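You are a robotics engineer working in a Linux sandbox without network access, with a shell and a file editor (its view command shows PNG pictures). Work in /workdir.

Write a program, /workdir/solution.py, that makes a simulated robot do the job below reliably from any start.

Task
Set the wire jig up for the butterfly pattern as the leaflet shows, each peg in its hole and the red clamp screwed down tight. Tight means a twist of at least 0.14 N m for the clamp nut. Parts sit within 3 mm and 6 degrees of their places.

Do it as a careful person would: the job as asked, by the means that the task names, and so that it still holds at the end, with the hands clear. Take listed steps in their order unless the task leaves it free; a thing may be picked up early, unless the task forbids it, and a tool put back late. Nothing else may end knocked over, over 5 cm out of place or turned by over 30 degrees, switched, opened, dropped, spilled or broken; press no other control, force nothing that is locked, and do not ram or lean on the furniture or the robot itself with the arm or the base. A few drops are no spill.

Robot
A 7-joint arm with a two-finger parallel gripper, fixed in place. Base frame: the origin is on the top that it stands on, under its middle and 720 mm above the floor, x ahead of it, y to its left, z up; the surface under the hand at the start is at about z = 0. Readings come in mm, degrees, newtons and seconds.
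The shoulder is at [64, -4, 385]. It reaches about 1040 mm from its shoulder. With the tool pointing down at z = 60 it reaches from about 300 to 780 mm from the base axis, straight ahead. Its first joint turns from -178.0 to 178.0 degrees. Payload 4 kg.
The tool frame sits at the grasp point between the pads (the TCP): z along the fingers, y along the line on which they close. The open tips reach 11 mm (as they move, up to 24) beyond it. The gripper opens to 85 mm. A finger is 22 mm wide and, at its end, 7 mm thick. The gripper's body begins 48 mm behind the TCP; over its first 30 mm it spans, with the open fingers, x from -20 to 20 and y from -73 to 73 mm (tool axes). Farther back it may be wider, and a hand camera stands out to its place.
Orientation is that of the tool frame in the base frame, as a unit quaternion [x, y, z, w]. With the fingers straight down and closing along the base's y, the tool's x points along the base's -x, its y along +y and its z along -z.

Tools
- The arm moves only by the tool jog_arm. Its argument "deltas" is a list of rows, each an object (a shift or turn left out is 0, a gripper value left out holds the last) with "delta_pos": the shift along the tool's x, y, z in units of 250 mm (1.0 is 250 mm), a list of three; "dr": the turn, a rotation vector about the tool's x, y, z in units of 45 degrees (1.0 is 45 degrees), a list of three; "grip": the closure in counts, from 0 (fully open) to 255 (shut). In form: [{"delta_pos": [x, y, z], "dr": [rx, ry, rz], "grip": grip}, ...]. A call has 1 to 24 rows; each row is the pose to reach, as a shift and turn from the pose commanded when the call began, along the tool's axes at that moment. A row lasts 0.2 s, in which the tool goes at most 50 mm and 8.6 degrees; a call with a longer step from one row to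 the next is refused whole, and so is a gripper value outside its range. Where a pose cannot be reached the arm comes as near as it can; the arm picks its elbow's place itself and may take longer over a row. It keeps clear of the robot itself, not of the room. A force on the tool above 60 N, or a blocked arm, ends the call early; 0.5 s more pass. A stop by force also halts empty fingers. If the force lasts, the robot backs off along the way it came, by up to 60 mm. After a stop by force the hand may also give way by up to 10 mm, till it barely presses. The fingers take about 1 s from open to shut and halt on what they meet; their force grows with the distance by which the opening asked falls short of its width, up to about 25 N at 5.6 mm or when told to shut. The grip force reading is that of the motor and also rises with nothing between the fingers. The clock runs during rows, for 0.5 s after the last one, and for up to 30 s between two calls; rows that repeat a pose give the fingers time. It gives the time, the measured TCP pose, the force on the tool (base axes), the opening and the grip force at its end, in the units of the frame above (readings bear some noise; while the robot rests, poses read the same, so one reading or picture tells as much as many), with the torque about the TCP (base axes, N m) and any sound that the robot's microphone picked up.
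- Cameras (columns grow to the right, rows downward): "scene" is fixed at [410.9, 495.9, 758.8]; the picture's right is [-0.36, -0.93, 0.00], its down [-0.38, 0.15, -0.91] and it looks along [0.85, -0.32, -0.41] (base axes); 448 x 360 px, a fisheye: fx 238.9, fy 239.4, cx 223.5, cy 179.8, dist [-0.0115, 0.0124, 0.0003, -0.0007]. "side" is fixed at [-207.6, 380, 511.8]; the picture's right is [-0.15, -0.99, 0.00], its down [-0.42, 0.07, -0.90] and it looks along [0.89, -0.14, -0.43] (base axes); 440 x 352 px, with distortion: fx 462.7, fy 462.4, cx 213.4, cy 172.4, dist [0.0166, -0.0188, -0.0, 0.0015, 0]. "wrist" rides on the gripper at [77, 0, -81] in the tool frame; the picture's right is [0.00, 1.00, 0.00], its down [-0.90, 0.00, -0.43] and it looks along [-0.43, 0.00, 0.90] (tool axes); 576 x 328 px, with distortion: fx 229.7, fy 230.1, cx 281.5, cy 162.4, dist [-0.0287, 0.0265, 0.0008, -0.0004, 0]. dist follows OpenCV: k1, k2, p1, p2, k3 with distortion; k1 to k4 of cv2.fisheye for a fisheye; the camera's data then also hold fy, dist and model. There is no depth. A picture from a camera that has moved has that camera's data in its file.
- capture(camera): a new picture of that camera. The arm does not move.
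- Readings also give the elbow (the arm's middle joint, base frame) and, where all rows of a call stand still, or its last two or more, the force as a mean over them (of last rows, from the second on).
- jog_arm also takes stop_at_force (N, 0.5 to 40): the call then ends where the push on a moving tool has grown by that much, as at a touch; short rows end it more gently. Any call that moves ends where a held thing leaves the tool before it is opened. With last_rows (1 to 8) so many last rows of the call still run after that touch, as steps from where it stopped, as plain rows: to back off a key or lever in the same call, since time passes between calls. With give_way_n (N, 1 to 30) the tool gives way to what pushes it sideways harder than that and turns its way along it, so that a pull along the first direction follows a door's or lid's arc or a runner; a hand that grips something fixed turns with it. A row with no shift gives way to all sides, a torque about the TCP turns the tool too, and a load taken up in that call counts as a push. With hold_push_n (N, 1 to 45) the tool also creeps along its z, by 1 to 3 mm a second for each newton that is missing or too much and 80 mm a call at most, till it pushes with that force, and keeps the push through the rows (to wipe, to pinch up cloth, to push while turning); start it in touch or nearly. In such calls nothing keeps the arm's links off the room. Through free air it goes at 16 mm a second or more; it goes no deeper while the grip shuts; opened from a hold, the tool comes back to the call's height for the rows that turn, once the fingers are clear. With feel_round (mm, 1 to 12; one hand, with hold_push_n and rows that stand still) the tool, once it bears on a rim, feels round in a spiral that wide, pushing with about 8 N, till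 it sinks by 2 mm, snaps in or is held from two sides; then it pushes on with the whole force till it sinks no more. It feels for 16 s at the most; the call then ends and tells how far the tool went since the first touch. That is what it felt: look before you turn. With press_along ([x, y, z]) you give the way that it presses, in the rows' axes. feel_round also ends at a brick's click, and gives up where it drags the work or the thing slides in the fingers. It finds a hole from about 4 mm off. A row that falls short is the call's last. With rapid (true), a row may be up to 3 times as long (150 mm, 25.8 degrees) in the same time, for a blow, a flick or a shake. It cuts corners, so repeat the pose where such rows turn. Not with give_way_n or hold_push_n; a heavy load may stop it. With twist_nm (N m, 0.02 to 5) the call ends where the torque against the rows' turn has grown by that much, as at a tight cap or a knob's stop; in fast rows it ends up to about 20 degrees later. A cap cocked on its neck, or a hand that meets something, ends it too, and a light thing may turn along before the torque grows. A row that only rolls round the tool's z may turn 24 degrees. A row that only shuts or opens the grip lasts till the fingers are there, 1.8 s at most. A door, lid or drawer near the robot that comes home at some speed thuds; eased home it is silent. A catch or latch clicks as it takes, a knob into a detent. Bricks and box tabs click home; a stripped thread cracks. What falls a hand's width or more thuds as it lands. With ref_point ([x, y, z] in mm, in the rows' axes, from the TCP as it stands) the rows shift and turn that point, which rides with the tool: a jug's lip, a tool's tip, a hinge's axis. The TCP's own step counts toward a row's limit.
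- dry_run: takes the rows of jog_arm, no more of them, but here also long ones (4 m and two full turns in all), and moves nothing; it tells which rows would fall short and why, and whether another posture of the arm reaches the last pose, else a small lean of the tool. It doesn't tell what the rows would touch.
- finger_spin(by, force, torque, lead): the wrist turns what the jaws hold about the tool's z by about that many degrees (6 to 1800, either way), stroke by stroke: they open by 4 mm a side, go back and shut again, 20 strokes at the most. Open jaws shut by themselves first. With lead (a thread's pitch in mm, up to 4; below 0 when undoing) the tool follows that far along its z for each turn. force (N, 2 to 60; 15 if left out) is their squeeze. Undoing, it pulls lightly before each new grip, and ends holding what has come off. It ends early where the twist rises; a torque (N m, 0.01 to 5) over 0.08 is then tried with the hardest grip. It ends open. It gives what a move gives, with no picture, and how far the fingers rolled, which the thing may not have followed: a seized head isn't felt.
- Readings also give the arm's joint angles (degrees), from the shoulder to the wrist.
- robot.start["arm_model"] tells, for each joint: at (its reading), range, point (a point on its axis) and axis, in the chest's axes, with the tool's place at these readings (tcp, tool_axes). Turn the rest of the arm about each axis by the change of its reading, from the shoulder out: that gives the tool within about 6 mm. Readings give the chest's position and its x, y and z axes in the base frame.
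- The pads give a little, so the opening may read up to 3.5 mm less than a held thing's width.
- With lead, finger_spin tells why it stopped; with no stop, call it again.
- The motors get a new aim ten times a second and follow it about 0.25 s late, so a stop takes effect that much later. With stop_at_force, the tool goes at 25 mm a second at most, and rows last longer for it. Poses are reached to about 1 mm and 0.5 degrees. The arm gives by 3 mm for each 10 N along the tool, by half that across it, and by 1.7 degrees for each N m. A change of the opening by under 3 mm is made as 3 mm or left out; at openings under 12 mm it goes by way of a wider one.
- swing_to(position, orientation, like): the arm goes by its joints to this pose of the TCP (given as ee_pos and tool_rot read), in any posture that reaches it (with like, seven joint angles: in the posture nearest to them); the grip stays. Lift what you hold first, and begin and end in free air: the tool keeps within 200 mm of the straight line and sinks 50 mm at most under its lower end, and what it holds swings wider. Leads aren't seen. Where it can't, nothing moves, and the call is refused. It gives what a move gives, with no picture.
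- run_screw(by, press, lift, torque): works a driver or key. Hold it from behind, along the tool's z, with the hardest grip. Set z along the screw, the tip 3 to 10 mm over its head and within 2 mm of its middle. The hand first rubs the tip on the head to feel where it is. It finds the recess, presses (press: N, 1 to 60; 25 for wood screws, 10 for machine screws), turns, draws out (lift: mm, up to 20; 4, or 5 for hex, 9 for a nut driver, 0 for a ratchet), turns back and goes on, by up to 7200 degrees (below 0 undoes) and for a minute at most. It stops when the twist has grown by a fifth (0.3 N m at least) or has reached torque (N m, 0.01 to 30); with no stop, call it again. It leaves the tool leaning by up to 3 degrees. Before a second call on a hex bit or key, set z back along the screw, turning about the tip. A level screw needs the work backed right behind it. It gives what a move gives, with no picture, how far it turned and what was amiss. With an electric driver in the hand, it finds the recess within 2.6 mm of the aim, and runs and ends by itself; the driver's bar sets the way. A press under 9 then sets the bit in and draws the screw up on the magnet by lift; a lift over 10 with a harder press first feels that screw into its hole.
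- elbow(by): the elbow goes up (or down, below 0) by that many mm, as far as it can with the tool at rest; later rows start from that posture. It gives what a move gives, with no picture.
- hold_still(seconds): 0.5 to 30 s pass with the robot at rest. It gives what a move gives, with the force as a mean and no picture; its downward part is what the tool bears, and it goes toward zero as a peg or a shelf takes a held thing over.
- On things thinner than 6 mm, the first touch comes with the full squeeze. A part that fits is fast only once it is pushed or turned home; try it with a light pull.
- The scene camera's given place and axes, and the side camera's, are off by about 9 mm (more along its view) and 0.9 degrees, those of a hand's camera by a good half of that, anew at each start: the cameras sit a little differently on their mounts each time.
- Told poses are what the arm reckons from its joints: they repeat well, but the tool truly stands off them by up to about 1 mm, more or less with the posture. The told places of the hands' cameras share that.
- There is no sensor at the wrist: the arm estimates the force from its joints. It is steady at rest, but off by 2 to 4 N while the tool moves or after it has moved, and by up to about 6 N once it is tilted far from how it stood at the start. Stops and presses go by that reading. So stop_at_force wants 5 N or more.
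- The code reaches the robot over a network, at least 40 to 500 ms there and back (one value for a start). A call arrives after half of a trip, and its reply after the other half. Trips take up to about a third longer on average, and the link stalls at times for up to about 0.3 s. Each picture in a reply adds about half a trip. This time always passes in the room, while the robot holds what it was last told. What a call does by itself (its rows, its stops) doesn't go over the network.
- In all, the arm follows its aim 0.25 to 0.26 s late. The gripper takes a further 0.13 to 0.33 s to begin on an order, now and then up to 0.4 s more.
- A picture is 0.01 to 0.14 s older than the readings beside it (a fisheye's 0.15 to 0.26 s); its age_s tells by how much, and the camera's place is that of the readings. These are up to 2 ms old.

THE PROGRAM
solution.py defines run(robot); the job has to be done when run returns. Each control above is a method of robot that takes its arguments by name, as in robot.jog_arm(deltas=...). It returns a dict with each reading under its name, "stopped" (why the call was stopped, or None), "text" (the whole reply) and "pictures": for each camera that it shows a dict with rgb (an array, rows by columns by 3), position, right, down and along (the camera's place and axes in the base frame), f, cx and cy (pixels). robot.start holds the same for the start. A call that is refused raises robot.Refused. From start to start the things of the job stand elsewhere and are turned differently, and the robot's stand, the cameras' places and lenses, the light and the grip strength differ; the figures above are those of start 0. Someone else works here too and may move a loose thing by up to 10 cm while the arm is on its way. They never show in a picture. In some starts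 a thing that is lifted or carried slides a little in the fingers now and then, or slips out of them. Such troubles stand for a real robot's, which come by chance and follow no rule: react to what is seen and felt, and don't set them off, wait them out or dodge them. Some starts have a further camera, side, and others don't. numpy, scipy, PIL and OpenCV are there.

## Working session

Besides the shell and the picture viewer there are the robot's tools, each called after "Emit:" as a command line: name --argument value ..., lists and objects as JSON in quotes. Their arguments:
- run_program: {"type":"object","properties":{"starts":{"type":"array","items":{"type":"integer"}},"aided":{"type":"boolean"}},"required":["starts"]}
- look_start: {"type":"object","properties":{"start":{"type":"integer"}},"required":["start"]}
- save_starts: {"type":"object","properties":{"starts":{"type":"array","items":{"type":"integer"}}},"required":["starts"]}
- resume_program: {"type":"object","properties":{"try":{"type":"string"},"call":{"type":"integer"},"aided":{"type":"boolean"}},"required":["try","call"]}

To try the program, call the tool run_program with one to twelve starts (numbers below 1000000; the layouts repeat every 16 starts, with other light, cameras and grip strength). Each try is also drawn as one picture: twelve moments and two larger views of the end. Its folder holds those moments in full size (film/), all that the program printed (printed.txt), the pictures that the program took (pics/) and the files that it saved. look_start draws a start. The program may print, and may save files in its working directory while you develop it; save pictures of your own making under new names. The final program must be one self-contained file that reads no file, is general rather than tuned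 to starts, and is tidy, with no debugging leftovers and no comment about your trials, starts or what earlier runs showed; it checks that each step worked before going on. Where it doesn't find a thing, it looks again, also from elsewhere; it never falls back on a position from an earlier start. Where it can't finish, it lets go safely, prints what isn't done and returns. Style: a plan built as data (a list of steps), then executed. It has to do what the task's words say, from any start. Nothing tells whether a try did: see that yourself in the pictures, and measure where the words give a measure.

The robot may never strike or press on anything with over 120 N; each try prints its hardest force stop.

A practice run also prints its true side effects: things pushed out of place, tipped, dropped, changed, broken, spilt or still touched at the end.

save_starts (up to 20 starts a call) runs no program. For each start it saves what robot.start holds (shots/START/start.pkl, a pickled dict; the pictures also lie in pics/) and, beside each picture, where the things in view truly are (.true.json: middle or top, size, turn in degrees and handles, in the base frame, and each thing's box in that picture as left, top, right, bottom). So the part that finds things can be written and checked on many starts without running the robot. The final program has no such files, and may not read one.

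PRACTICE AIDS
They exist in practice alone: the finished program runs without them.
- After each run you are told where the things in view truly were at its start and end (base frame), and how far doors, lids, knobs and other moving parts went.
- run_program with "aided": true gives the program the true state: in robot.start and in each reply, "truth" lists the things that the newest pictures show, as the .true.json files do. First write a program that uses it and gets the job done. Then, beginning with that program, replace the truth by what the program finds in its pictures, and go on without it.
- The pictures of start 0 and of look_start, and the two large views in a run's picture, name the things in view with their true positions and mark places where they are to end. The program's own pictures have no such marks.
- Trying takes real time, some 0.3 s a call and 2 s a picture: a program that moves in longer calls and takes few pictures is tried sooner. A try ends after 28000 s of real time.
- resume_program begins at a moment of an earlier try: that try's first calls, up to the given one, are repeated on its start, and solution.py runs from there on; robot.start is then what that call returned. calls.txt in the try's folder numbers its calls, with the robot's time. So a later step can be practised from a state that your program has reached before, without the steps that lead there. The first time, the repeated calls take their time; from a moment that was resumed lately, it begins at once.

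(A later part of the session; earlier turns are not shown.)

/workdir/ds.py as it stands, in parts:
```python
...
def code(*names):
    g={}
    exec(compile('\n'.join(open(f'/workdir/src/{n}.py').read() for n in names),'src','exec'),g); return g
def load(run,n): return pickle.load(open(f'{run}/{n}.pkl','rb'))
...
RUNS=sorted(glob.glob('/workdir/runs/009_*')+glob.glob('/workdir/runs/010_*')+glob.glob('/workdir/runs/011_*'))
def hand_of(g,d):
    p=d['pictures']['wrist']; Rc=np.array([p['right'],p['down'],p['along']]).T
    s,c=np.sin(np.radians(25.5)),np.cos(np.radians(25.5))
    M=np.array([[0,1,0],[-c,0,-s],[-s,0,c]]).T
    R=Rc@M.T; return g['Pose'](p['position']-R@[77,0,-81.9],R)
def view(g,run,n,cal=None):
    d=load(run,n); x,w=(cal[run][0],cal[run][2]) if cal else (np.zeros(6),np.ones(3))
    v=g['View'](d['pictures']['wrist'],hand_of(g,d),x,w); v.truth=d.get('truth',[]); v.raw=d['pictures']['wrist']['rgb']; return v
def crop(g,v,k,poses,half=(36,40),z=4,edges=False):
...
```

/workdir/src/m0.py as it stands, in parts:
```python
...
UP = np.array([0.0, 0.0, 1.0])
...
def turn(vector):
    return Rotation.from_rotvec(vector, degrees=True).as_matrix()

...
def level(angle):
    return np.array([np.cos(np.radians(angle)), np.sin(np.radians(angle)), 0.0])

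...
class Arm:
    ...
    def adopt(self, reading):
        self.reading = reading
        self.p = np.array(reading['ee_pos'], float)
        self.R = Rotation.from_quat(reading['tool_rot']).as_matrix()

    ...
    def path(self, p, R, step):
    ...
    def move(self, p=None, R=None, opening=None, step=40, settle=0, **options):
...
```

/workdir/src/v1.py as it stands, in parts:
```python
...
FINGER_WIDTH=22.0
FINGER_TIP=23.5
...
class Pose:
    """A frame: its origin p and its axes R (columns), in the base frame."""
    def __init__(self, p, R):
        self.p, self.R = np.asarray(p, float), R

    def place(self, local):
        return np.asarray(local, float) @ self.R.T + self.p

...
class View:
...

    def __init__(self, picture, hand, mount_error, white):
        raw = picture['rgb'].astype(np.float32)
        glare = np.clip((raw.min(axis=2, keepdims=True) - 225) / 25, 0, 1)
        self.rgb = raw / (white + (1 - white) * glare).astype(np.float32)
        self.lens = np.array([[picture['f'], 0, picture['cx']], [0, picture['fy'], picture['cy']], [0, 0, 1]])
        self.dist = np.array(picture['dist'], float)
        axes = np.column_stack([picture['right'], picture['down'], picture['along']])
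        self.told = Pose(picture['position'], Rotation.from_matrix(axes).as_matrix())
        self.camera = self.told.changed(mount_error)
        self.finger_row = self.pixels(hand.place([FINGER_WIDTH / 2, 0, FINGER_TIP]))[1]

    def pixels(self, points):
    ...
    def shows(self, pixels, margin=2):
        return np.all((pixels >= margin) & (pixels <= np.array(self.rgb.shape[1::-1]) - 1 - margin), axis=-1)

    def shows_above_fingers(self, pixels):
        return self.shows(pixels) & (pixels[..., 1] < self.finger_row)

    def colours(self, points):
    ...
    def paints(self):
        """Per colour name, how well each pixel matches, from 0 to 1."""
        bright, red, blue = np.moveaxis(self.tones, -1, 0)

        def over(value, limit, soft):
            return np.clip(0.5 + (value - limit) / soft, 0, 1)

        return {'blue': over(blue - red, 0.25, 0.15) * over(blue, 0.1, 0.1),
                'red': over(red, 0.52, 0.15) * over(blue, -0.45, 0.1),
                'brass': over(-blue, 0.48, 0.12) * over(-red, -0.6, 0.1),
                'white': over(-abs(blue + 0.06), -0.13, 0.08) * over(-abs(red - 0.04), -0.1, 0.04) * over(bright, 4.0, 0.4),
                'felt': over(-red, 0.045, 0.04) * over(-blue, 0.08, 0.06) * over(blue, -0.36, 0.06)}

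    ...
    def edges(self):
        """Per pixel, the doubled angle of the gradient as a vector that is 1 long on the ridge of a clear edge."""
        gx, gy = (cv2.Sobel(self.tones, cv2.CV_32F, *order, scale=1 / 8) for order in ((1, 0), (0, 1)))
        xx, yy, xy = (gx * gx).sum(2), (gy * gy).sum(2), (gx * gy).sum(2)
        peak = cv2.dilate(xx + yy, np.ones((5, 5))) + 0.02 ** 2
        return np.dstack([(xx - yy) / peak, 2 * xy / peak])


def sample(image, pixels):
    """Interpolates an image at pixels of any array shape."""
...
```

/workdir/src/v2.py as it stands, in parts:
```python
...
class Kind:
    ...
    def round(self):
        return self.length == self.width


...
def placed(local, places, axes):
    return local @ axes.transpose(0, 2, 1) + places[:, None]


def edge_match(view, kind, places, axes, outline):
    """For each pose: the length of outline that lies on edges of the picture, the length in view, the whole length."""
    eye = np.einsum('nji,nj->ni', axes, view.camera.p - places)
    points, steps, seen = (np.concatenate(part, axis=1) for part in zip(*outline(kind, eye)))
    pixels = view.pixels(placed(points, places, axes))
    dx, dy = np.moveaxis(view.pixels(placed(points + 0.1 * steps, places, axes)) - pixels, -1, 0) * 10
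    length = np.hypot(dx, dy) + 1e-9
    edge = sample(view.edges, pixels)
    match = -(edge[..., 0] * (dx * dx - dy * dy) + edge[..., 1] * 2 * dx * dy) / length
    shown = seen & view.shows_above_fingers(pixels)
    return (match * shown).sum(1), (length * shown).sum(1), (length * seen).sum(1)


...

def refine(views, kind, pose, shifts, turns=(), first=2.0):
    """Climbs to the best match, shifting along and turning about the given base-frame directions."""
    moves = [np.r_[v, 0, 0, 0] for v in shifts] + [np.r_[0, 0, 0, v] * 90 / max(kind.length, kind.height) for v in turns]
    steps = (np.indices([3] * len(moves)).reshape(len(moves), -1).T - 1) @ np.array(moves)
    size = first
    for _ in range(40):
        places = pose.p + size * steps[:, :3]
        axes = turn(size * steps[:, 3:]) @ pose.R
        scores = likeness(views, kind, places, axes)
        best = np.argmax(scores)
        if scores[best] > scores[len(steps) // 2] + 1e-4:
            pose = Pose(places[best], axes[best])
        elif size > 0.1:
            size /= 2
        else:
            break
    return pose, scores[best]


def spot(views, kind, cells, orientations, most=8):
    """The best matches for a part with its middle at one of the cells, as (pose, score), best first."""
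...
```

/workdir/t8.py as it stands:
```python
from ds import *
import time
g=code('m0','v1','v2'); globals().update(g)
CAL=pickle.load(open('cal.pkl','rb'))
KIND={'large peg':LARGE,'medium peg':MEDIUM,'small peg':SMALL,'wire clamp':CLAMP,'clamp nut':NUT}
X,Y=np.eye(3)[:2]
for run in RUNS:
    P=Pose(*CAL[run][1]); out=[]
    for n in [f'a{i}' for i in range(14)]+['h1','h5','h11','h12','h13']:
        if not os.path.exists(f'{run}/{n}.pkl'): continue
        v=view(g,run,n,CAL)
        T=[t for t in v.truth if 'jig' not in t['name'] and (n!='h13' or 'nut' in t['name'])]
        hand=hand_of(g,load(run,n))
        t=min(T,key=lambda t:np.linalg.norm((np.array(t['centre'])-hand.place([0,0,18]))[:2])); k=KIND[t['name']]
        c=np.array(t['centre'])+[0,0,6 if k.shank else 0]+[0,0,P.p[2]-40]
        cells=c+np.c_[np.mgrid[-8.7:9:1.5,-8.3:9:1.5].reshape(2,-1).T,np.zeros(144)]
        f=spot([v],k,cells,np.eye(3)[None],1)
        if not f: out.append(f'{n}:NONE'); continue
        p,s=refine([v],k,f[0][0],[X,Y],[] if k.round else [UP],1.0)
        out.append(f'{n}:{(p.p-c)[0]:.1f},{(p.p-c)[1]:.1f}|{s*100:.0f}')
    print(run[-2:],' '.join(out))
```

View /workdir/view/v.png

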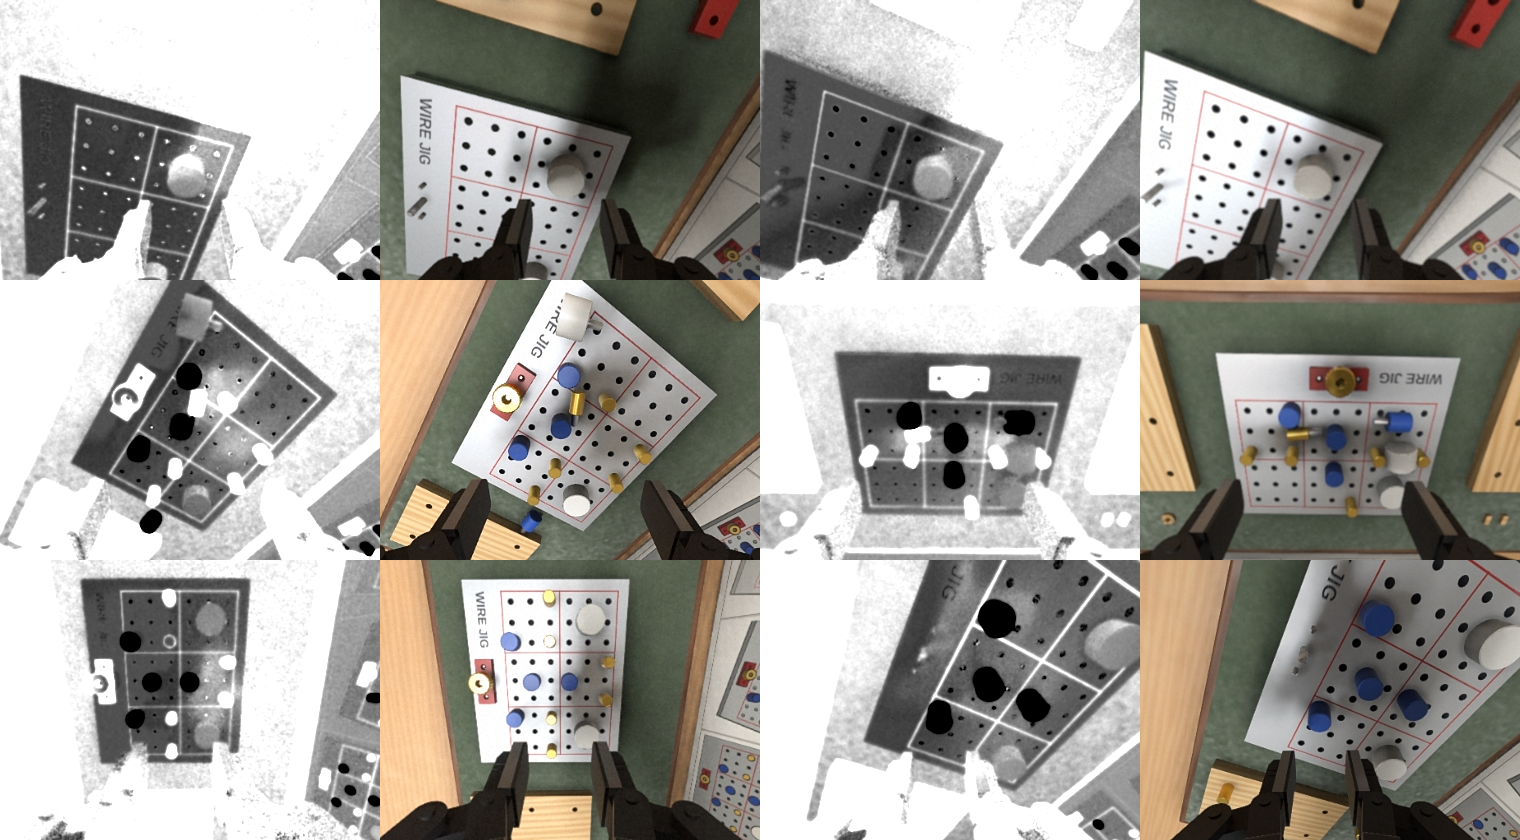

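```bash
cd /workdir; python3 - <<'E'
s=open('src/v1.py').read()
a=s.index("        gx, gy = (cv2.Sobel(self.tones"); b=s.index("        return np.dstack([(xx - yy)")
s=s[:a]+'''        red, green, blue = np.moveaxis(cv2.GaussianBlur(self.rgb, (0, 0), 0.8), -1, 0)
        grey = (red + green + blue) / 3
        channels = np.dstack([grey, 1.5 * (red - green), 1.5 * (blue - green)])
        gx, gy = (cv2.Sobel(channels, cv2.CV_32F, *order, scale=1 / 8) for order in ((1, 0), (0, 1)))
        xx, yy, xy = (gx * gx).sum(2), (gy * gy).sum(2), (gx * gy).sum(2)
        peak = cv2.dilate(xx + yy, np.ones((5, 5))) + (0.015 * cv2.blur(grey, (7, 7)) + 0.7) ** 2
'''+s[b:]
s=s.replace('''        return {'blue': over''','''        unmarked = over(cv2.erode(bright, np.ones((3, 3))) - cv2.medianBlur(np.uint8(bright * 40), 15) / 40, -0.45, 0.3)
        return {'blue': over''').replace("* over(bright, 4.0, 0.4),","* over(bright, 3.8, 0.4) * unmarked,")
open('src/v1.py','w').write(s)
s=open('src/v2.py').read()
a=s.index("def edge_match"); b=s.index("def refine")
s=s[:a]+'''def traced(view, kind, places, axes, outline):
    """The outline in the picture at each pose: its pixels, how well edges run along it there, lengths, visibility."""
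    eye = np.einsum('nji,nj->ni', axes, view.camera.p - places)
    points, steps, seen = (np.concatenate(part, axis=1) for part in zip(*outline(kind, eye)))
    pixels = view.pixels(placed(points, places, axes))
    dx, dy = np.moveaxis(view.pixels(placed(points + 0.1 * steps, places, axes)) - pixels, -1, 0) * 10
    length = np.hypot(dx, dy) + 1e-9
    edge = sample(view.edges, pixels)
    match = -(edge[..., 0] * (dx * dx - dy * dy) + edge[..., 1] * 2 * dx * dy) / length ** 2
    return pixels, match, length * seen, view.shows_above_fingers(pixels)


def paint_match(view, kind, pixels):
    """The share of the part's colour within an outline, and just outside it."""
    ways = np.array([level(angle)[:2] for angle in range(0, 360, 30)])
    rim = np.take_along_axis(pixels, np.argmax(pixels @ ways.T, axis=1)[..., None], axis=1)
    middle = rim.mean(axis=1, keepdims=True)
    paint = view.paints[kind.paint]
    inside = sample(paint, np.concatenate([rim - 2.5 * ways, (rim + middle) / 2], axis=1)).mean(axis=1)
    return inside, sample(paint, rim + 2.5 * ways).mean(axis=1)


def likeness(views, kind, places, axes):
    """How well the part matches the pictures at each of the poses, from 0 to about 0.8."""
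    total, count = np.zeros(len(places)), np.zeros(len(places))
    for view in views:
        near = np.flatnonzero(view.shows_above_fingers(view.pixels(places)))
        for batch in np.array_split(near, len(near) // 4000 + 1) if len(near) else ():
            pixels, match, length, shown = traced(view, kind, places[batch], axes[batch], body_outline)
            in_view = (length * shown).sum(1)
            edges = (match * length * shown).sum(1) / np.maximum(in_view, 1)
            inside, outside = paint_match(view, kind, pixels)
            weight = np.clip(in_view / length.sum(1) * 2.5 - 1.5, 0, 1)
            total[batch] += weight * (0.7 * edges * np.minimum(0.4 + inside, 1) + 0.3 * (inside - outside))
            count[batch] += weight
    return total / np.maximum(count, 1)


def shank_likeness(views, kind, pose):
    traces = [traced(view, kind, pose.p[None], pose.R[None], shank_outline)[1:] for view in views]
    match, length, shown = np.concatenate(traces, axis=2)
    return (match * length * shown).sum() / ((length * shown).sum() + 20)


'''+s[b:]
open('src/v2.py','w').write(s)
s=open('t8.py').read()
s=s.replace("out.append(f'{n}:{(p.p-c)[0]:.1f},{(p.p-c)[1]:.1f}|{s*100:.0f}')","""sc=likeness([v],k,cells,np.tile(np.eye(3),(144,1,1))); s2=sc[np.linalg.norm(cells-p.p,axis=1)>3].max(); e=p.p-c-off
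        out.append(f'{n}:'+(f'{e[0]:.1f},{e[1]:.1f}|' if np.hypot(*e[:2])>0.9 else '')+f'{s*100:.0f}/{s2*100:.0f}')""")
s=s.replace("out=[]\n","out=[]; T=[t for t in load(run,'c0')['truth'] if 'plate' in t['name']][0]; off=(P.p-T['centre']+[0,14,3])*[1,1,0]\n")
open('t8.py','w').write(s)
E
python3 t8.py
```

```text
t1 a0:44/26 a1:49/28 a2:73/39 a3:69/33 a4:69/34 a5:65/32 a6:63/35 a7:70/36 a8:65/33 a9:72/35 a10:62/27 a11:69/36 a12:44/34 a13:79/36 h1:3.9,0.8|24/21 h5:66/43 h11:69/38
13 a0:51/29 a1:52/28 a2:77/41 a3:74/38 a4:72/36 a5:73/41 a6:68/35 a7:67/33 a8:70/30 a9:70/35 a10:56/26 a11:67/31 a12:51/46 a13:77/30 h1:4.1,1.0|24/23 h5:73/37 h11:70/44 h12:6.0,-0.3|44/42 h13:43/26
t2 a0:43/28 a1:39/23 a2:75/32 a3:74/28 a4:72/33 a5:74/39 a6:69/33 a7:70/34 a8:72/29 a9:71/38 a10:67/27 a11:71/34 a12:46/37 a13:80/29 h1:1.1,-0.7|26/18 h5:70/37 h11:68/41 h12:9.7,0.1|43/33 h13:1.1,0.5|44/21
t5 a0:48/31 a1:47/30 a2:45/32 a3:74/35 a4:72/32 a5:72/35 a6:1.3,0.6|64/29 a7:73/33 a8:76/31 a9:72/33 a10:5.2,1.1|30/25 a11:72/41 a12:45/38 a13:81/37 h1:20/15 h5:70/39 h11:66/38 h12:44/38
19 a0:43/28 a1:71/36 a2:77/42 a3:75/40 a4:72/35 a5:73/35 a6:73/37 a7:71/40 a8:73/31 a9:69/31 a10:1.3,0.9|55/28 a11:72/30 a12:47/33 a13:78/33 h1:36/18 h5:73/37 h11:68/30 h12:51/41 h13:69/34
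23 a0:39/25 a1:72/40 a2:76/39 a3:73/45 a4:73/31 a5:71/39 a6:66/31 a7:70/30 a8:68/34 a9:69/38 a10:68/26 a11:68/37 a12:45/37 a13:81/41 h1:30/20 h5:75/37 h11:66/37 h12:64/50 h13:69/35
24 a0:45/28 a1:70/37 a2:0.4,-0.9|72/28 a3:75/41 a4:72/30 a5:-0.9,-0.6|71/36 a6:64/35 a7:69/31 a8:69/31 a9:71/34 a10:66/29 a11:70/30 a12:-0.3,-0.9|46/37 a13:77/34 h1:-1.2,0.1|36/20 h5:-0.9,-0.5|73/34 h11:68/36 h12:-1.0,-0.4|61/42 h13:70/29
26 a0:38/24 a1:72/36 a2:1.0,0.3|53/33 a3:69/37 a4:71/30 a5:73/39 a6:65/33 a7:71/35 a8:0.8,0.6|63/30 a9:71/39 a10:48/26 a11:70/33 a12:40/36 a13:0.9,0.2|76/35 h1:35/20 h5:74/42 h11:69/34 h12:49/39 h13:67/34
```

```bash
cd /workdir; python3 - <<'E'
s=open('src/v1.py').read()
s=s.replace("def __init__(self, picture, hand, mount_error, white):","def __init__(self, picture, fingertips, mount_error, white):")
s=s.replace("        self.finger_row = self.pixels(hand.place([FINGER_WIDTH / 2, 0, FINGER_TIP]))[1]\n","        self.tips = np.sort(self.pixels(fingertips), axis=0)\n")
s=s.replace('''    def shows_above_fingers(self, pixels):
        return self.shows(pixels) & (pixels[..., 1] < self.finger_row)
''','''    def shows_clear(self, pixels):
        """Whether pixels lie in the picture and clear of the fingers: above them or between them."""
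        (left, top), (right, _) = self.tips
        return self.shows(pixels) & ((pixels[..., 1] < top) | (pixels[..., 0] > left) & (pixels[..., 0] < right))
''')
open('src/v1.py','w').write(s)
s=open('src/v2.py').read().replace('shows_above_fingers','shows_clear'); open('src/v2.py','w').write(s)
s=open('ds.py').read().replace("hand_of(g,d),x,w)","hand_of(g,d).place([[11,sg*d['state']['grip_width']/2,np.interp(d['state']['grip_width'],[0,30,55,85],[24,23.5,20,11])] for sg in (1,-1)]),x,w)"); open('ds.py','w').write(s)
E
python3 t8.py
```

```text
t1 a0:67/34 a1:67/32 a2:73/39 a3:69/35 a4:69/36 a5:65/36 a6:63/35 a7:70/36 a8:65/33 a9:72/35 a10:62/27 a11:69/36 a12:87/44 a13:79/36 h1:34/23 h5:66/43 h11:69/38
13 a0:70/34 a1:72/36 a2:77/41 a3:74/40 a4:72/40 a5:73/41 a6:68/35 a7:67/33 a8:70/30 a9:70/35 a10:73/33 a11:67/31 a12:91/52 a13:77/30 h1:-0.8,0.7|39/23 h5:73/37 h11:70/44 h12:81/53 h13:64/32
t2 a0:70/37 a1:69/36 a2:75/37 a3:74/35 a4:72/36 a5:74/39 a6:69/33 a7:70/34 a8:72/29 a9:71/38 a10:67/29 a11:71/34 a12:90/49 a13:80/31 h1:1.1,-0.7|35/18 h5:70/37 h11:68/41 h12:80/44 h13:71/32
t5 a0:71/41 a1:72/41 a2:73/40 a3:74/39 a4:72/39 a5:72/39 a6:75/34 a7:73/33 a8:76/34 a9:72/33 a10:70/33 a11:72/41 a12:89/49 a13:81/37 h1:34/18 h5:70/42 h11:66/38 h12:74/57
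19 a0:66/37 a1:71/36 a2:77/42 a3:75/40 a4:72/37 a5:73/35 a6:73/37 a7:71/40 a8:73/31 a9:69/31 a10:72/30 a11:72/30 a12:91/46 a13:78/33 h1:36/18 h5:73/37 h11:68/30 h12:83/51 h13:69/34
23 a0:69/39 a1:72/40 a2:76/39 a3:73/45 a4:73/37 a5:71/39 a6:66/31 a7:70/30 a8:68/34 a9:69/38 a10:68/30 a11:68/37 a12:89/50 a13:81/41 h1:30/20 h5:75/37 h11:66/37 h12:-1.1,0.1|75/53 h13:69/35
24 a0:68/40 a1:70/37 a2:-0.0,-1.0|74/38 a3:75/41 a4:72/37 a5:-0.9,-0.6|71/36 a6:64/35 a7:69/31 a8:69/31 a9:71/34 a10:66/29 a11:70/30 a12:-0.3,-0.9|90/49 a13:77/34 h1:-1.2,0.1|36/20 h5:-0.9,-0.5|73/34 h11:68/36 h12:-1.0,-0.4|77/50 h13:70/29
26 a0:67/37 a1:72/36 a2:79/38 a3:69/37 a4:73/36 a5:73/39 a6:65/33 a7:71/35 a8:70/34 a9:71/39 a10:66/27 a11:70/33 a12:90/51 a13:0.9,0.2|76/35 h1:35/20 h5:74/42 h11:69/34 h12:81/49 h13:67/34
```

```bash
cd /workdir; cat > t11.py <<'E'
from ds import *
import time
g=code('m0','v1','v2'); globals().update(g)
CAL=pickle.load(open('cal.pkl','rb'))
KIND={'large peg':LARGE,'medium peg':MEDIUM,'small peg':SMALL,'wire clamp':CLAMP,'clamp nut':NUT}
X,Y=np.eye(3)[:2]
def rests(k):
    if k.round: return [(k.height/2,np.eye(3)[None]),(k.width/2,np.array([turn(a*UP)@turn([0,90,0]) for a in range(0,180,15)]))]
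    flat=np.array([turn(a*UP) for a in range(0,180,10)])
    return [(k.height/2,flat),(k.width/2,flat@turn([90,0,0]))]
def search(views,k,P,grid,levels):
    F=[]
    for lv in levels:
        for h,O in rests(k):
            F+=spot(views,k,P.place(np.c_[grid,np.full(len(grid),lv+h)]),O)
    F.sort(key=lambda f:-f[1]); out=[]
    for p,s in F:
        if s<0.2: continue
        if sum(np.linalg.norm((p.p-q.p)[:2])<k.width for q,_ in out)<2: out.append((p,s))
    F=[refine(views,k,p,[X,Y],[UP] if (not k.round or p.R[2,2]<.5) else [],1.0) for p,s in out[:14]]
    F.sort(key=lambda f:-f[1]); out=[]
    for p,s in F:
        if all(np.linalg.norm((p.p-q.p)[:2])>0.9*k.width for q,_ in out): out.append((p,s))
    return out
grid=np.mgrid[-295:295:2.,-156:144:2.].reshape(2,-1).T
for run in RUNS[4:]:
    P=Pose(*CAL[run][1]); T=[t for t in load(run,'c0')['truth'] if 'plate' in t['name']][0]; off=(P.p-T['centre']+[0,14,3])
    for ns,ks in [(['near','far','c0'],KIND.values())]+[([f'drop{i}_{j}' for j in range(3)],[k]) for i,k in enumerate([LARGE,MEDIUM,SMALL])]:
        views=[view(g,run,n,CAL) for n in ns if os.path.exists(f'{run}/{n}.pkl')]
        for k in ks:
            t0=time.time(); F=search(views,k,P,grid,(-1,-16) if k.shank else (-1,-11,-16)); o=[]
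            T=[t for v in views for t in v.truth if KIND.get(t['name'])==k]
            for p,s in F:
                t=min(T,key=lambda t:np.linalg.norm(p.p-t['centre'])); e=np.linalg.norm(p.p-off-t['centre'])
                lying=p.R[2,2]<.5; good=abs(e-(6 if k.shank else 0))<3 and lying==(t['tilt']>45)
                if good and lying:
                    q,s2=refine(views,k,p,np.eye(3),[UP,p.R[:,1]],1.0); fl=Pose(q.p,q.R@turn([180,0,0])); a,b=shank_likeness(views,k,q),shank_likeness(views,k,fl)
                    if b>a: q,a,b=fl,b,a
                    o.append(f"L{s*100:.0f}>{s2*100:.0f} sh{a:.2f}/{b:.2f} e{(q.place([0,0,-6])-off-t['centre']).round(1)} el{np.degrees(np.arcsin(q.R[2,2])):.0f}")
                else: o.append((f'{s*100:.0f}' if good else f"X{'l' if lying else 's'}{s*100:.0f}({e:.0f})"))
            print(run[-2:],ns[0],len(views),k.name,f'{time.time()-t0:.1f}s',' '.join(o))
E
python3 t11.py
```

```text
19 near 3 large peg 6.4s 84 61 Xl38(187) Xl37(188) Xl34(156) Xl33(134) Xl33(180) Xl32(156) Xl29(161)
19 near 3 medium peg 0.4s 86 85 71 65 Xl28(30)
19 near 3 small peg 0.6s Xs74(10) 70 66 65 54 Xl52(136) Xl51(129) Xl45(19) 44
19 near 3 clamp 0.8s 85 Xs37(16)
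19 near 3 clamp nut 0.9s 79 Xl53(194) Xl50(132) Xl45(470) Xl38(191) Xs28(453) Xl24(415)
19 drop0_0 3 large peg 9.5s 47 Xl34(78) Xl34(119) Xl33(169) Xl31(27) Xl29(117) Xl28(59) Xl26(199) Xl25(34) Xl23(126) Xl22(79)
19 drop1_0 3 medium peg 0.8s 83 79 79 Xs77(20) L69>72 sh0.27/-0.05 e[-0.8 -0.1  1. ] el-7 Xl39(42) Xl35(21) Xl30(24) Xl26(17)
19 drop2_0 3 small peg 1.2s 70 70 69 69 68 L62>63 sh0.03/-0.02 e[ 0.4 -0.   0.5] el-4 Xs31(16) Xl25(19)
23 near 3 large peg 6.3s 87 63 Xl40(189) Xl34(185) Xl33(159) Xl33(126) Xl30(176) Xl30(156)
23 near 3 medium peg 0.4s 89 86 67 65 Xl29(19)
23 near 3 small peg 0.6s Xs74(10) 69 68 65 Xs57(10) 57 Xl55(138) Xl50(130) Xl44(20)
23 near 3 clamp 0.8s 85
23 near 3 clamp nut 0.9s 76 Xl51(194) Xl46(471) Xl45(132) Xl38(191) Xl30(451) Xl28(417)
23 drop0_0 3 large peg 9.7s Xl38(83) Xl38(40) Xl37(158) 36 Xl32(146) Xl30(51) Xl29(126) Xl29(34) Xl29(254) Xl29(51) L27>28 sh0.16/-0.11 e[-0.7  0.3 -0.5] el-1 Xl25(220)
23 drop1_0 3 medium peg 1.1s 74 70 69 L67>67 sh0.18/-0.09 e[-0.3  0.3 -0.2] el-1
23 drop2_0 3 small peg 1.2s 72 69 67 65 55 L47>47 sh0.23/-0.12 e[-0.3 -0.1 -0.6] el-1 Xl37(24) Xl28(21)
24 near 3 large peg 6.2s 85 46 Xl39(188) Xl38(159) Xl34(178) Xl30(157) Xl29(125)
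24 near 3 medium peg 0.4s 88 84 Xs56(14) 50
24 near 3 small peg 0.7s Xs74(10) 71 Xs62(9) 54 51 Xl50(140) 46 Xl44(129)
24 near 3 clamp 0.8s 84 Xs36(18)
24 near 3 clamp nut 1.0s Xs60(5) Xl47(468) Xl44(187) Xl37(188) Xl37(130) Xl34(415) Xl33(453)
24 drop0_0 3 large peg 9.2s Xl50(114) 45 Xl37(60) 35 Xl35(67) Xl34(75) Xl34(90) Xl32(118) Xs32(43) Xl32(119)
24 drop1_0 3 medium peg 1.0s 77 76 70 L70>70 sh0.16/-0.11 e[ 0.5  0.1 -1. ] el2
24 drop2_0 3 small peg 1.1s Xs76(13) 74 72 70 67 L60>62 sh0.14/-0.07 e[-0.1  0.5 -0. ] el-1 Xs44(19) Xs43(18)
26 near 3 large peg 5.7s 84 60 Xl42(187) Xl35(159) Xl33(181) Xl32(133) Xl31(157) Xl30(100)
26 near 3 medium peg 0.4s Xs87(9) Xs87(9) 65 64 Xl32(26)
26 near 3 small peg 0.6s Xs72(11) 69 64 Xs62(9) Xl51(137) Xs49(10) 49 Xl47(129)
26 near 3 clamp 0.8s 87
26 near 3 clamp nut 1.0s 71 Xl53(194) Xl48(132) Xl45(470) Xl36(195) Xl30(453) Xl26(416)
26 drop0_0 3 large peg 6.1s L73>73 sh0.23/-0.10 e[ 0.5 -0.5 -0.2] el-0 51 Xl46(32) Xl35(110) Xl35(64) Xl35(37) Xl34(157) Xl30(106) Xl28(90) Xl28(72)
26 drop1_0 3 medium peg 1.1s 77 74 70 L60>60 sh0.26/-0.10 e[ 0.5 -0.8 -0.9] el-0 Xl42(34) Xs27(16) Xl23(21)
26 drop2_0 3 small peg 1.3s 68 64 L63>65 sh0.41/-0.02 e[ 0.5 -0.1 -0.8] el-4 54 36 34 Xl30(96) Xs27(87) Xl26(20)
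```

```bash
cd /workdir; python3 - <<'E'
from ds import *
globals().update(code('m0'))
def fk(s,q):
    d=pickle.load(open(f'shots/{s}/start.pkl','rb')); m=d['arm_model']; p=np.array(m['tcp'])
    for i in reversed(range(7)):
        p=turn(np.array(m['axis'][i])*(q[i]-m['at'][i]))@(p-m['point'][i])+m['point'][i]
    return p+d['chest position']
for s,c,q in [(23,[571,117,125],[5.1,47.7,-10.8,93.6,12.8,37.7,-8.8]),(23,[532,188,125],[19.1,46.4,-2.7,95.5,3.1,37.9,-24.0]),(23,[592,78,125],[-0.8,50.7,-15.8,87.2,17.7,44.3,-12.8]),(26,[572,208,125],[29.1,50.0,12.6,86.9,-14.3,42.5,12.2]),(26,[517,108,125],[18.5,46.9,9.8,93.9,-9.4,46.4,9.2])]:
    print(fk(s,q)-c)
E
grep -h -B1 -A8 -i "feel\|felt" runs/005_start0/printed.txt | cut -c1-250 | head -20; grep -i -h "spin\|rolled" runs/007_start0/printed.txt runs/008_start0/printed.txt runs/006_start0/printed.txt | cut -c1-400 | head -12
```

```text
[-4.59 -9.33 -5.78]
[-5.29 -9.17 -6.24]
[-2.74  0.61 -4.61]
[-1.48 -3.04 -4.77]
[ 4.79 -6.1  -2.05]
   >> {'stopped': 'the twist at the wrist rose to the torque asked for', 'clock': 245.3, 'ee_pos': [534.2, 240.8, 75.0], 'tool_rot': [0.97, -0.241, 0.005, 0.009], 'ft_force': [1.0, 0.4, 1.5], 'mean force': [0.97, 0.46, 1.52], 'torque': [-0.1, 0.06, -0.08], 'grip_width': 33.6, 'gripper_force': 0.0, 'joint angles': [33.3, 54.1, 10.0, 88.4, -11.2, 38.7, -46.5], 'fingers rolled': 11.0, 'strokes': 2}
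   >> {'stopped': 'the twist at the wrist rose to the torque asked for', 'clock': 258.1, 'ee_pos': [534.4, 240.6, 74.9], 'tool_rot': [0.925, -0.381, 0.003, 0.005], 'ft_force': [-0.7, 0.2, 0.6], 'mean force': [-0.72, 0.26, 0.53], 'torque': [0.05, -0.11, 0.02], 'grip_width': 32.9, 'gripper_force': 0.0, 'joint angles': [35.3, 54.3, 13.9, 88.7, -16.8, 39.2, -58.7], 'fingers rolled': 16.0, 'strokes': 2
   >> {'stopped': 'the twist at the wrist rose to the torque asked for', 'clock': 245.0, 'ee_pos': [534.1, 240.9, 75.0], 'tool_rot': [0.984, -0.177, 0.004, 0.009], 'mean force': [-0.38, 1.33, 0.63], 'torque': [-0.16, -0.16, -0.09], 'grip_width': 33.6, 'gripper_force': 0.0, 'fingers rolled': 12.0, 'strokes': 2}
   >> {'stopped': 'the twist at the wrist rose to the torque asked for', 'clock': 258.1, 'ee_pos': [534.0, 240.7, 74.9], 'tool_rot': [0.921, -0.389, 0.006, 0.004], 'mean force': [0.02, 0.89, -0.51], 'torque': [-0.14, -0.01, -0.01], 'grip_width': 32.9, 'gripper_force': 0.1, 'fingers rolled': 16.0, 'strokes': 2}
   >> {'stopped': None, 'clock': 267.5, 'ee_pos': [533.9, 240.7, 74.7], 'tool_rot': [-0.38, 0.925, -0.007, 0.0], 'mean force': [-0.52, 0.65, 0.94], 'torque': [-0.22, -0.13, 0.01], 'grip_width': 32.9, 'gripper_force': 0.1, 'fingers rolled': 90.0, 'strokes': 2}
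   >> {'stopped': None, 'clock': 282.1, 'ee_pos': [534.0, 241.0, 74.7], 'tool_rot': [-0.126, 0.992, -0.007, 0.0], 'mean force': [0.09, 0.85, -0.47], 'torque': [-0.07, -0.07, -0.02], 'grip_width': 32.9, 'gripper_force': 0.0, 'fingers rolled': 90.0, 'strokes': 2}
   >> {'stopped': None, 'clock': 303.3, 'ee_pos': [533.8, 240.8, 74.8], 'tool_rot': [-0.379, 0.925, -0.007, -0.006], 'mean force': [0.79, 0.94, -0.5], 'torque': [-0.16, 0.08, -0.03], 'grip_width': 32.9, 'gripper_force': 0.0, 'fingers rolled': 90.0, 'strokes': 2}
   >> {'stopped': None, 'clock': 60.9, 'ee_pos': [533.7, 240.5, 80.7], 'tool_rot': [0.003, 1.0, 0.0, 0.001], 'ft_force': [-0.4, -0.5, -0.2], 'mean force': [-0.53, -0.5, -0.16], 'torque': [0.08, -0.15, 0.01], 'grip_width': 33.2, 'gripper_force': 0.2, 'joint angles': [53.8, 62.1, 48.7, 90.0, -54.8, 54.3, -166.5], 'fingers rolled': 360.0, 'strokes': 3}
fingers rolled: 360.0
   >> {'stopped': None, 'clock': 102.4, 'ee_pos': [533.7, 240.8, 80.0], 'tool_rot': [1.0, 0.001, 0.002, 0.004], 'ft_force': [0.0, 1.0, 1.1], 'mean force': [0.02, 1.09, 1.13], 'torque': [-0.14, -0.13, -0.11], 'grip_width': 33.2, 'gripper_force': 0.0, 'joint angles': [29.7, 53.2, 4.3, 88.6, -4.8, 38.4, -23.2], 'fingers rolled': 360.0, 'strokes': 4}
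fingers rolled: 360.0
   >> {'stopped': None, 'clock': 135.0, 'ee_pos': [534.1, 241.1, 79.0], 'tool_rot': [1.0, -0.002, 0.002, 0.009], 'ft_force': [-0.2, 1.8, 0.0], 'mean force': [-0.17, 1.59, 0.05], 'torque': [-0.21, -0.03, 0.05], 'grip_width': 33.2, 'gripper_force': 0.0, 'joint angles': [29.6, 53.5, 3.8, 88.2, -3.3, 38.7, -24.9], 'fingers rolled': 360.0, 'strokes': 4}
```

```bash
cd /workdir; cat > exp8.py <<'E'
def run(robot):
    def show(tag, r):
        T=[t for t in r.get('truth',[]) if 'plate' in t['name'] or t['centre'][2]>44.5 and 'peg' in t['name']]
        print(tag, {k: v for k, v in r.items() if k in ('stopped','clock','ee_pos','ft_force','grip_width') or 'touch' in k}, [(t['centre'], t['tilt']) for t in T])
    show('start', robot.start)
    R = Rotation.from_quat(robot.start['tool_rot']).as_matrix()
    still = {'delta_pos': [0, 0, 0], 'dr': [0, 0, 0]}
    r = robot.jog_arm(deltas=[still] * 3, hold_push_n=10, feel_round=4, press_along=(R.T @ -UP).tolist()); show('felt', r); print(r['text'][-700:])
    show('hold', robot.hold_still(seconds=1))
    show('still', robot.jog_arm(deltas=[still] * 3))
    show('open', robot.jog_arm(deltas=[dict(still, grip=180)] * 3))
    show('still', robot.jog_arm(deltas=[still] * 3))
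E
cat src/m0.py exp8.py > solution.py
```

```text
(no output)
```

Emit:
resume_program --try "010_start23" --call 108 --aided true

```text
start 23: the program ran to its end; ended at 216 s after 5 calls; force stops 0; side effects: none; picture: runs/012_start23/film.png
truly, at the start (base frame, mm): large peg middle [705.0, 90.0, 42.0], turned -180.0 degrees; large peg middle [305.0, 90.0, 42.0], turned -180.0 degrees; medium peg middle [763.0, 90.0, 42.0], turned -180.0 degrees; medium peg middle [363.0, 90.0, 42.0], turned -180.0 degrees; medium peg middle [705.0, 148.0, 42.0], turned -180.0 degrees; medium peg middle [305.0, 148.0, 42.0], turned -180.0 degrees; small peg middle [763.0, 148.0, 42.0], turned 180.0 degrees; small peg middle [363.0, 148.0, 42.0], turned 180.0 degrees; small peg middle [705.0, 206.0, 42.0], turned 180.0 degrees; small peg middle [305.0, 206.0, 42.0], turned 180.0 degrees; small peg middle [763.0, 206.0, 42.0], turned 180.0 degrees; small peg middle [363.0, 206.0, 42.0], turned 180.0 degrees; wire clamp middle [734.0, 18.0, 34.0], turned 180.0 degrees; clamp nut middle [334.0, 18.0, 34.0], turned 180.0 degrees; wire jig plate middle [534.0, 123.0, 43.0], turned 180.0 degrees; wire jig project board middle [534.0, 103.0, 19.0], turned 180.0 degrees
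truly, at the end (base frame, mm): large peg middle [592.0, 77.0, 44.0], turned -180.0 degrees; large peg middle [472.0, 79.0, 44.0], turned 170.0 degrees; medium peg middle [573.0, 157.0, 44.0], turned -171.0 degrees; medium peg middle [532.0, 98.0, 44.0], turned 175.0 degrees; medium peg middle [532.0, 138.0, 44.0], turned -177.0 degrees; medium peg middle [493.0, 159.0, 44.0], turned 168.0 degrees; small peg middle [572.0, 117.0, 44.0], turned -171.0 degrees; small peg middle [363.0, 148.0, 42.0], turned 180.0 degrees; small peg middle [705.0, 206.0, 42.0], turned 180.0 degrees; small peg middle [305.0, 206.0, 42.0], turned 180.0 degrees; small peg middle [763.0, 206.0, 42.0], turned 180.0 degrees; small peg middle [363.0, 206.0, 42.0], turned 180.0 degrees; wire clamp middle [734.0, 18.0, 34.0], turned 180.0 degrees; clamp nut middle [334.0, 18.0, 34.0], turned 180.0 degrees; wire jig plate middle [532.0, 122.0, 43.0], turned 179.0 degrees; wire jig project board middle [534.0, 103.0, 19.0], turned 180.0 degrees
start {'stopped': "stopped in row 4: the force on the tool changed by as much as was asked; the commanded pose now lies on the row's line, as far along as the tool got", 'clock': 190.8, 'ee_pos': [572.3, 118.9, 80.1], 'ft_force': [-0.8, 0.6, -1.0], 'grip_width': 12.0} [([573.0, 118.0, 55.0], 1), ([533.0, 122.0, 43.0], 0)]
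felt {'stopped': None, 'clock': 208.7, 'ee_pos': [570.7, 116.8, 68.4], 'ft_force': [2.5, 9.8, 8.1], 'grip_width': 12.0, 'the tool went since the first touch': [-1.8, -2.3, -1.1]} [([532.0, 122.0, 43.0], 0)]
clock: 208.7
ee_pos: [570.7, 116.8, 68.4]
tool_rot: [0.992, 0.119, 0.029, -0.01]
ft_force: [2.5, 9.8, 8.1]
mean force: [-3.19, 0.06, 7.91]
torque: [0.67, -0.42, 0.13]
grip_width: 12.0
gripper_force: 21.1
joint angles: [6.3, 53.2, -9.7, 94.3, 13.9, 30.1, -10.1]
elbow: [395.1, 31.0, 638.0]
joints allow a turn about the tool's z of: [230.0, -230.0]
the tool went since the first touch: [-1.8, -2.3, -1.1]
chest position: [0.1, -0.1, 384.8]
chest axes: [[1.0, 0.0, 0.0001], [0.0, 1.0, 0.0], [-0.0001, 0.0, 1.0]]
hold {'stopped': None, 'clock': 210.5, 'ee_pos': [570.7, 116.7, 68.4], 'ft_force': [3.1, 10.0, 7.2], 'grip_width': 12.0} [([532.0, 122.0, 43.0], 0)]
still {'stopped': None, 'clock': 211.8, 'ee_pos': [570.6, 116.6, 68.4], 'ft_force': [2.8, 9.9, 7.5], 'grip_width': 12.0} [([532.0, 122.0, 43.0], 0)]
open {'stopped': None, 'clock': 214.0, 'ee_pos': [571.1, 116.9, 68.5], 'ft_force': [-2.6, 0.5, 1.2], 'grip_width': 24.8} [([532.0, 122.0, 43.0], 0)]
still {'stopped': None, 'clock': 215.3, 'ee_pos': [571.1, 116.8, 68.5], 'ft_force': [-2.6, -0.1, 1.3], 'grip_width': 24.8} [([532.0, 122.0, 43.0], 0)]
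```

```bash
cd /workdir; cat > exp8.py <<'E'
def run(robot):
    def show(tag, r):
        T=[t for t in r.get('truth',[]) if 'plate' in t['name'] or t['centre'][2]>44.5 and 'peg' in t['name']]
        print(tag, {k: v for k, v in r.items() if k in ('stopped','clock','ee_pos','ft_force','grip_width','tool_rot') or 'touch' in k}, [(t['centre'], t['tilt']) for t in T])
    a = Arm(robot)
    a.move(settle=2, hold_push_n=10, feel_round=4, press_along=(a.R.T @ -UP).tolist()); show('felt', a.reading)
    a.move(opening=24); show('open', a.reading)
    a.move(a.p + 0.5 * UP, settle=1); show('up.5', a.reading); print(a.p)
    a.move(a.p + 3 * UP, settle=1); show('up3', a.reading); print(a.p)
    a.move(a.p + 50 * UP, settle=2); show('up50', a.reading); print(a.p)
E
cat src/m0.py exp8.py > solution.py
```

```text
(no output)
```

Emit:
resume_program --try "010_start23" --call 108

```text
start 23: the program ran to its end; ended at 214 s after 5 calls; force stops 0; side effects: none; picture: runs/013_start23/film.png
truly, at the start (base frame, mm): large peg middle [705.0, 90.0, 42.0], turned -180.0 degrees; large peg middle [305.0, 90.0, 42.0], turned -180.0 degrees; medium peg middle [763.0, 90.0, 42.0], turned -180.0 degrees; medium peg middle [363.0, 90.0, 42.0], turned -180.0 degrees; medium peg middle [705.0, 148.0, 42.0], turned -180.0 degrees; medium peg middle [305.0, 148.0, 42.0], turned -180.0 degrees; small peg middle [763.0, 148.0, 42.0], turned 180.0 degrees; small peg middle [363.0, 148.0, 42.0], turned 180.0 degrees; small peg middle [705.0, 206.0, 42.0], turned 180.0 degrees; small peg middle [305.0, 206.0, 42.0], turned 180.0 degrees; small peg middle [763.0, 206.0, 42.0], turned 180.0 degrees; small peg middle [363.0, 206.0, 42.0], turned 180.0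 degrees; wire clamp middle [734.0, 18.0, 34.0], turned 180.0 degrees; clamp nut middle [334.0, 18.0, 34.0], turned 180.0 degrees; wire jig plate middle [534.0, 123.0, 43.0], turned 180.0 degrees; wire jig project board middle [534.0, 103.0, 19.0], turned 180.0 degrees
truly, at the end (base frame, mm): large peg middle [592.0, 77.0, 44.0], turned -180.0 degrees; large peg middle [472.0, 79.0, 44.0], turned 170.0 degrees; medium peg middle [573.0, 157.0, 44.0], turned -171.0 degrees; medium peg middle [532.0, 98.0, 44.0], turned 175.0 degrees; medium peg middle [532.0, 138.0, 44.0], turned -177.0 degrees; medium peg middle [493.0, 159.0, 44.0], turned 168.0 degrees; small peg middle [572.0, 117.0, 44.0], turned -147.0 degrees; small peg middle [363.0, 148.0, 42.0], turned 180.0 degrees; small peg middle [705.0, 206.0, 42.0], turned 180.0 degrees; small peg middle [305.0, 206.0, 42.0], turned 180.0 degrees; small peg middle [763.0, 206.0, 42.0], turned 180.0 degrees; small peg middle [363.0, 206.0, 42.0], turned 180.0 degrees; wire clamp middle [734.0, 18.0, 34.0], turned 180.0 degrees; clamp nut middle [334.0, 18.0, 34.0], turned 180.0 degrees; wire jig plate middle [532.0, 122.0, 43.0], turned 179.0 degrees; wire jig project board middle [534.0, 103.0, 19.0], turned 180.0 degrees
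felt {'stopped': None, 'clock': 208.7, 'ee_pos': [570.7, 116.8, 68.4], 'tool_rot': [0.992, 0.119, 0.029, -0.01], 'ft_force': [2.5, 9.8, 8.1], 'grip_width': 12.0, 'the tool went since the first touch': [-1.8, -2.3, -1.1]} []
open {'stopped': None, 'clock': 210.5, 'ee_pos': [571.2, 117.0, 68.5], 'tool_rot': [0.992, 0.119, 0.03, -0.011], 'ft_force': [-2.5, 0.0, 3.2], 'grip_width': 24.0} []
up.5 {'stopped': None, 'clock': 211.7, 'ee_pos': [564.6, 109.1, 64.4], 'tool_rot': [0.993, 0.116, 0.02, -0.005], 'ft_force': [0.2, 3.5, 1.8], 'grip_width': 24.4} []
[570.7 116.8  68.9]
up3 {'stopped': None, 'clock': 212.8, 'ee_pos': [563.7, 108.3, 65.3], 'tool_rot': [0.993, 0.116, 0.018, -0.005], 'ft_force': [-1.5, 4.2, -1.0], 'grip_width': 24.4} []
[570.7 116.8  71.9]
up50 {'stopped': None, 'clock': 214.4, 'ee_pos': [564.8, 108.4, 116.2], 'tool_rot': [0.993, 0.115, 0.019, -0.003], 'ft_force': [-1.3, -1.2, 0.3], 'grip_width': 24.0} []
[570.7 116.8 121.9]
```

```bash
cd /workdir; cat > exp8.py <<'E'
def run(robot):
    def show(tag, r):
        print(tag, {k: v for k, v in r.items() if k in ('stopped','clock','ee_pos','ft_force','grip_width','tool_rot') or 'touch' in k})
    a = Arm(robot)
    a.move(settle=2, hold_push_n=10, feel_round=4, press_along=(a.R.T @ -UP).tolist()); show('felt', a.reading)
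    a.move(opening=24); show('open', a.reading); a.adopt(a.reading)
    try:
        a.adopt(robot.swing_to(position=(a.p + 3 * UP).tolist(), orientation=a.reading['tool_rot'], like=a.reading['joint angles'])); show('swing', a.reading)
    except robot.Refused as e: print('refused', e)
    a.move(a.p + 0.5 * UP, settle=1); show('up.5', a.reading); print(a.p)
    a.move(a.p + 50 * UP, settle=2); show('up50', a.reading); print(a.p)
E
cat src/m0.py exp8.py > solution.py
```

```text
(no output)
```

Emit:
resume_program --try "010_start23" --call 108

```text
start 23: the program ran to its end; ended at 214 s after 5 calls; force stops 0; side effects: none; picture: runs/014_start23/film.png
truly, at the start (base frame, mm): large peg middle [705.0, 90.0, 42.0], turned -180.0 degrees; large peg middle [305.0, 90.0, 42.0], turned -180.0 degrees; medium peg middle [763.0, 90.0, 42.0], turned -180.0 degrees; medium peg middle [363.0, 90.0, 42.0], turned -180.0 degrees; medium peg middle [705.0, 148.0, 42.0], turned -180.0 degrees; medium peg middle [305.0, 148.0, 42.0], turned -180.0 degrees; small peg middle [763.0, 148.0, 42.0], turned 180.0 degrees; small peg middle [363.0, 148.0, 42.0], turned 180.0 degrees; small peg middle [705.0, 206.0, 42.0], turned 180.0 degrees; small peg middle [305.0, 206.0, 42.0], turned 180.0 degrees; small peg middle [763.0, 206.0, 42.0], turned 180.0 degrees; small peg middle [363.0, 206.0, 42.0], turned 180.0 degrees; wire clamp middle [734.0, 18.0, 34.0], turned 180.0 degrees; clamp nut middle [334.0, 18.0, 34.0], turned 180.0 degrees; wire jig plate middle [534.0, 123.0, 43.0], turned 180.0 degrees; wire jig project board middle [534.0, 103.0, 19.0], turned 180.0 degrees
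truly, at the end (base frame, mm): large peg middle [592.0, 77.0, 44.0], turned -180.0 degrees; large peg middle [472.0, 79.0, 44.0], turned 170.0 degrees; medium peg middle [573.0, 157.0, 44.0], turned -171.0 degrees; medium peg middle [532.0, 98.0, 44.0], turned 175.0 degrees; medium peg middle [532.0, 138.0, 44.0], turned -177.0 degrees; medium peg middle [493.0, 159.0, 44.0], turned 168.0 degrees; small peg middle [572.0, 117.0, 44.0], turned -171.0 degrees; small peg middle [363.0, 148.0, 42.0], turned 180.0 degrees; small peg middle [705.0, 206.0, 42.0], turned 180.0 degrees; small peg middle [305.0, 206.0, 42.0], turned 180.0 degrees; small peg middle [763.0, 206.0, 42.0], turned 180.0 degrees; small peg middle [363.0, 206.0, 42.0], turned 180.0 degrees; wire clamp middle [734.0, 18.0, 34.0], turned 180.0 degrees; clamp nut middle [334.0, 18.0, 34.0], turned 180.0 degrees; wire jig plate middle [532.0, 122.0, 43.0], turned 179.0 degrees; wire jig project board middle [534.0, 103.0, 19.0], turned 180.0 degrees
felt {'stopped': None, 'clock': 208.7, 'ee_pos': [570.7, 116.8, 68.4], 'tool_rot': [0.992, 0.119, 0.029, -0.01], 'ft_force': [2.5, 9.8, 8.1], 'grip_width': 12.0, 'the tool went since the first touch': [-1.8, -2.3, -1.1]}
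open {'stopped': None, 'clock': 210.5, 'ee_pos': [571.2, 117.0, 68.5], 'tool_rot': [0.992, 0.119, 0.03, -0.011], 'ft_force': [-2.5, 0.0, 3.2], 'grip_width': 24.0}
swing {'stopped': None, 'clock': 211.5, 'ee_pos': [571.1, 116.8, 71.8], 'tool_rot': [0.992, 0.119, 0.03, -0.011], 'ft_force': [-2.1, 0.9, 0.0], 'grip_width': 24.0}
up.5 {'stopped': None, 'clock': 212.6, 'ee_pos': [571.1, 116.8, 71.5], 'tool_rot': [0.992, 0.119, 0.03, -0.011], 'ft_force': [-2.2, 1.1, 0.2], 'grip_width': 24.0}
[571.1 116.8  72.3]
up50 {'stopped': None, 'clock': 214.2, 'ee_pos': [571.0, 117.3, 122.1], 'tool_rot': [0.992, 0.119, 0.03, -0.011], 'ft_force': [-2.0, 0.1, 1.4], 'grip_width': 24.0}
[571.1 116.8 122.3]
```

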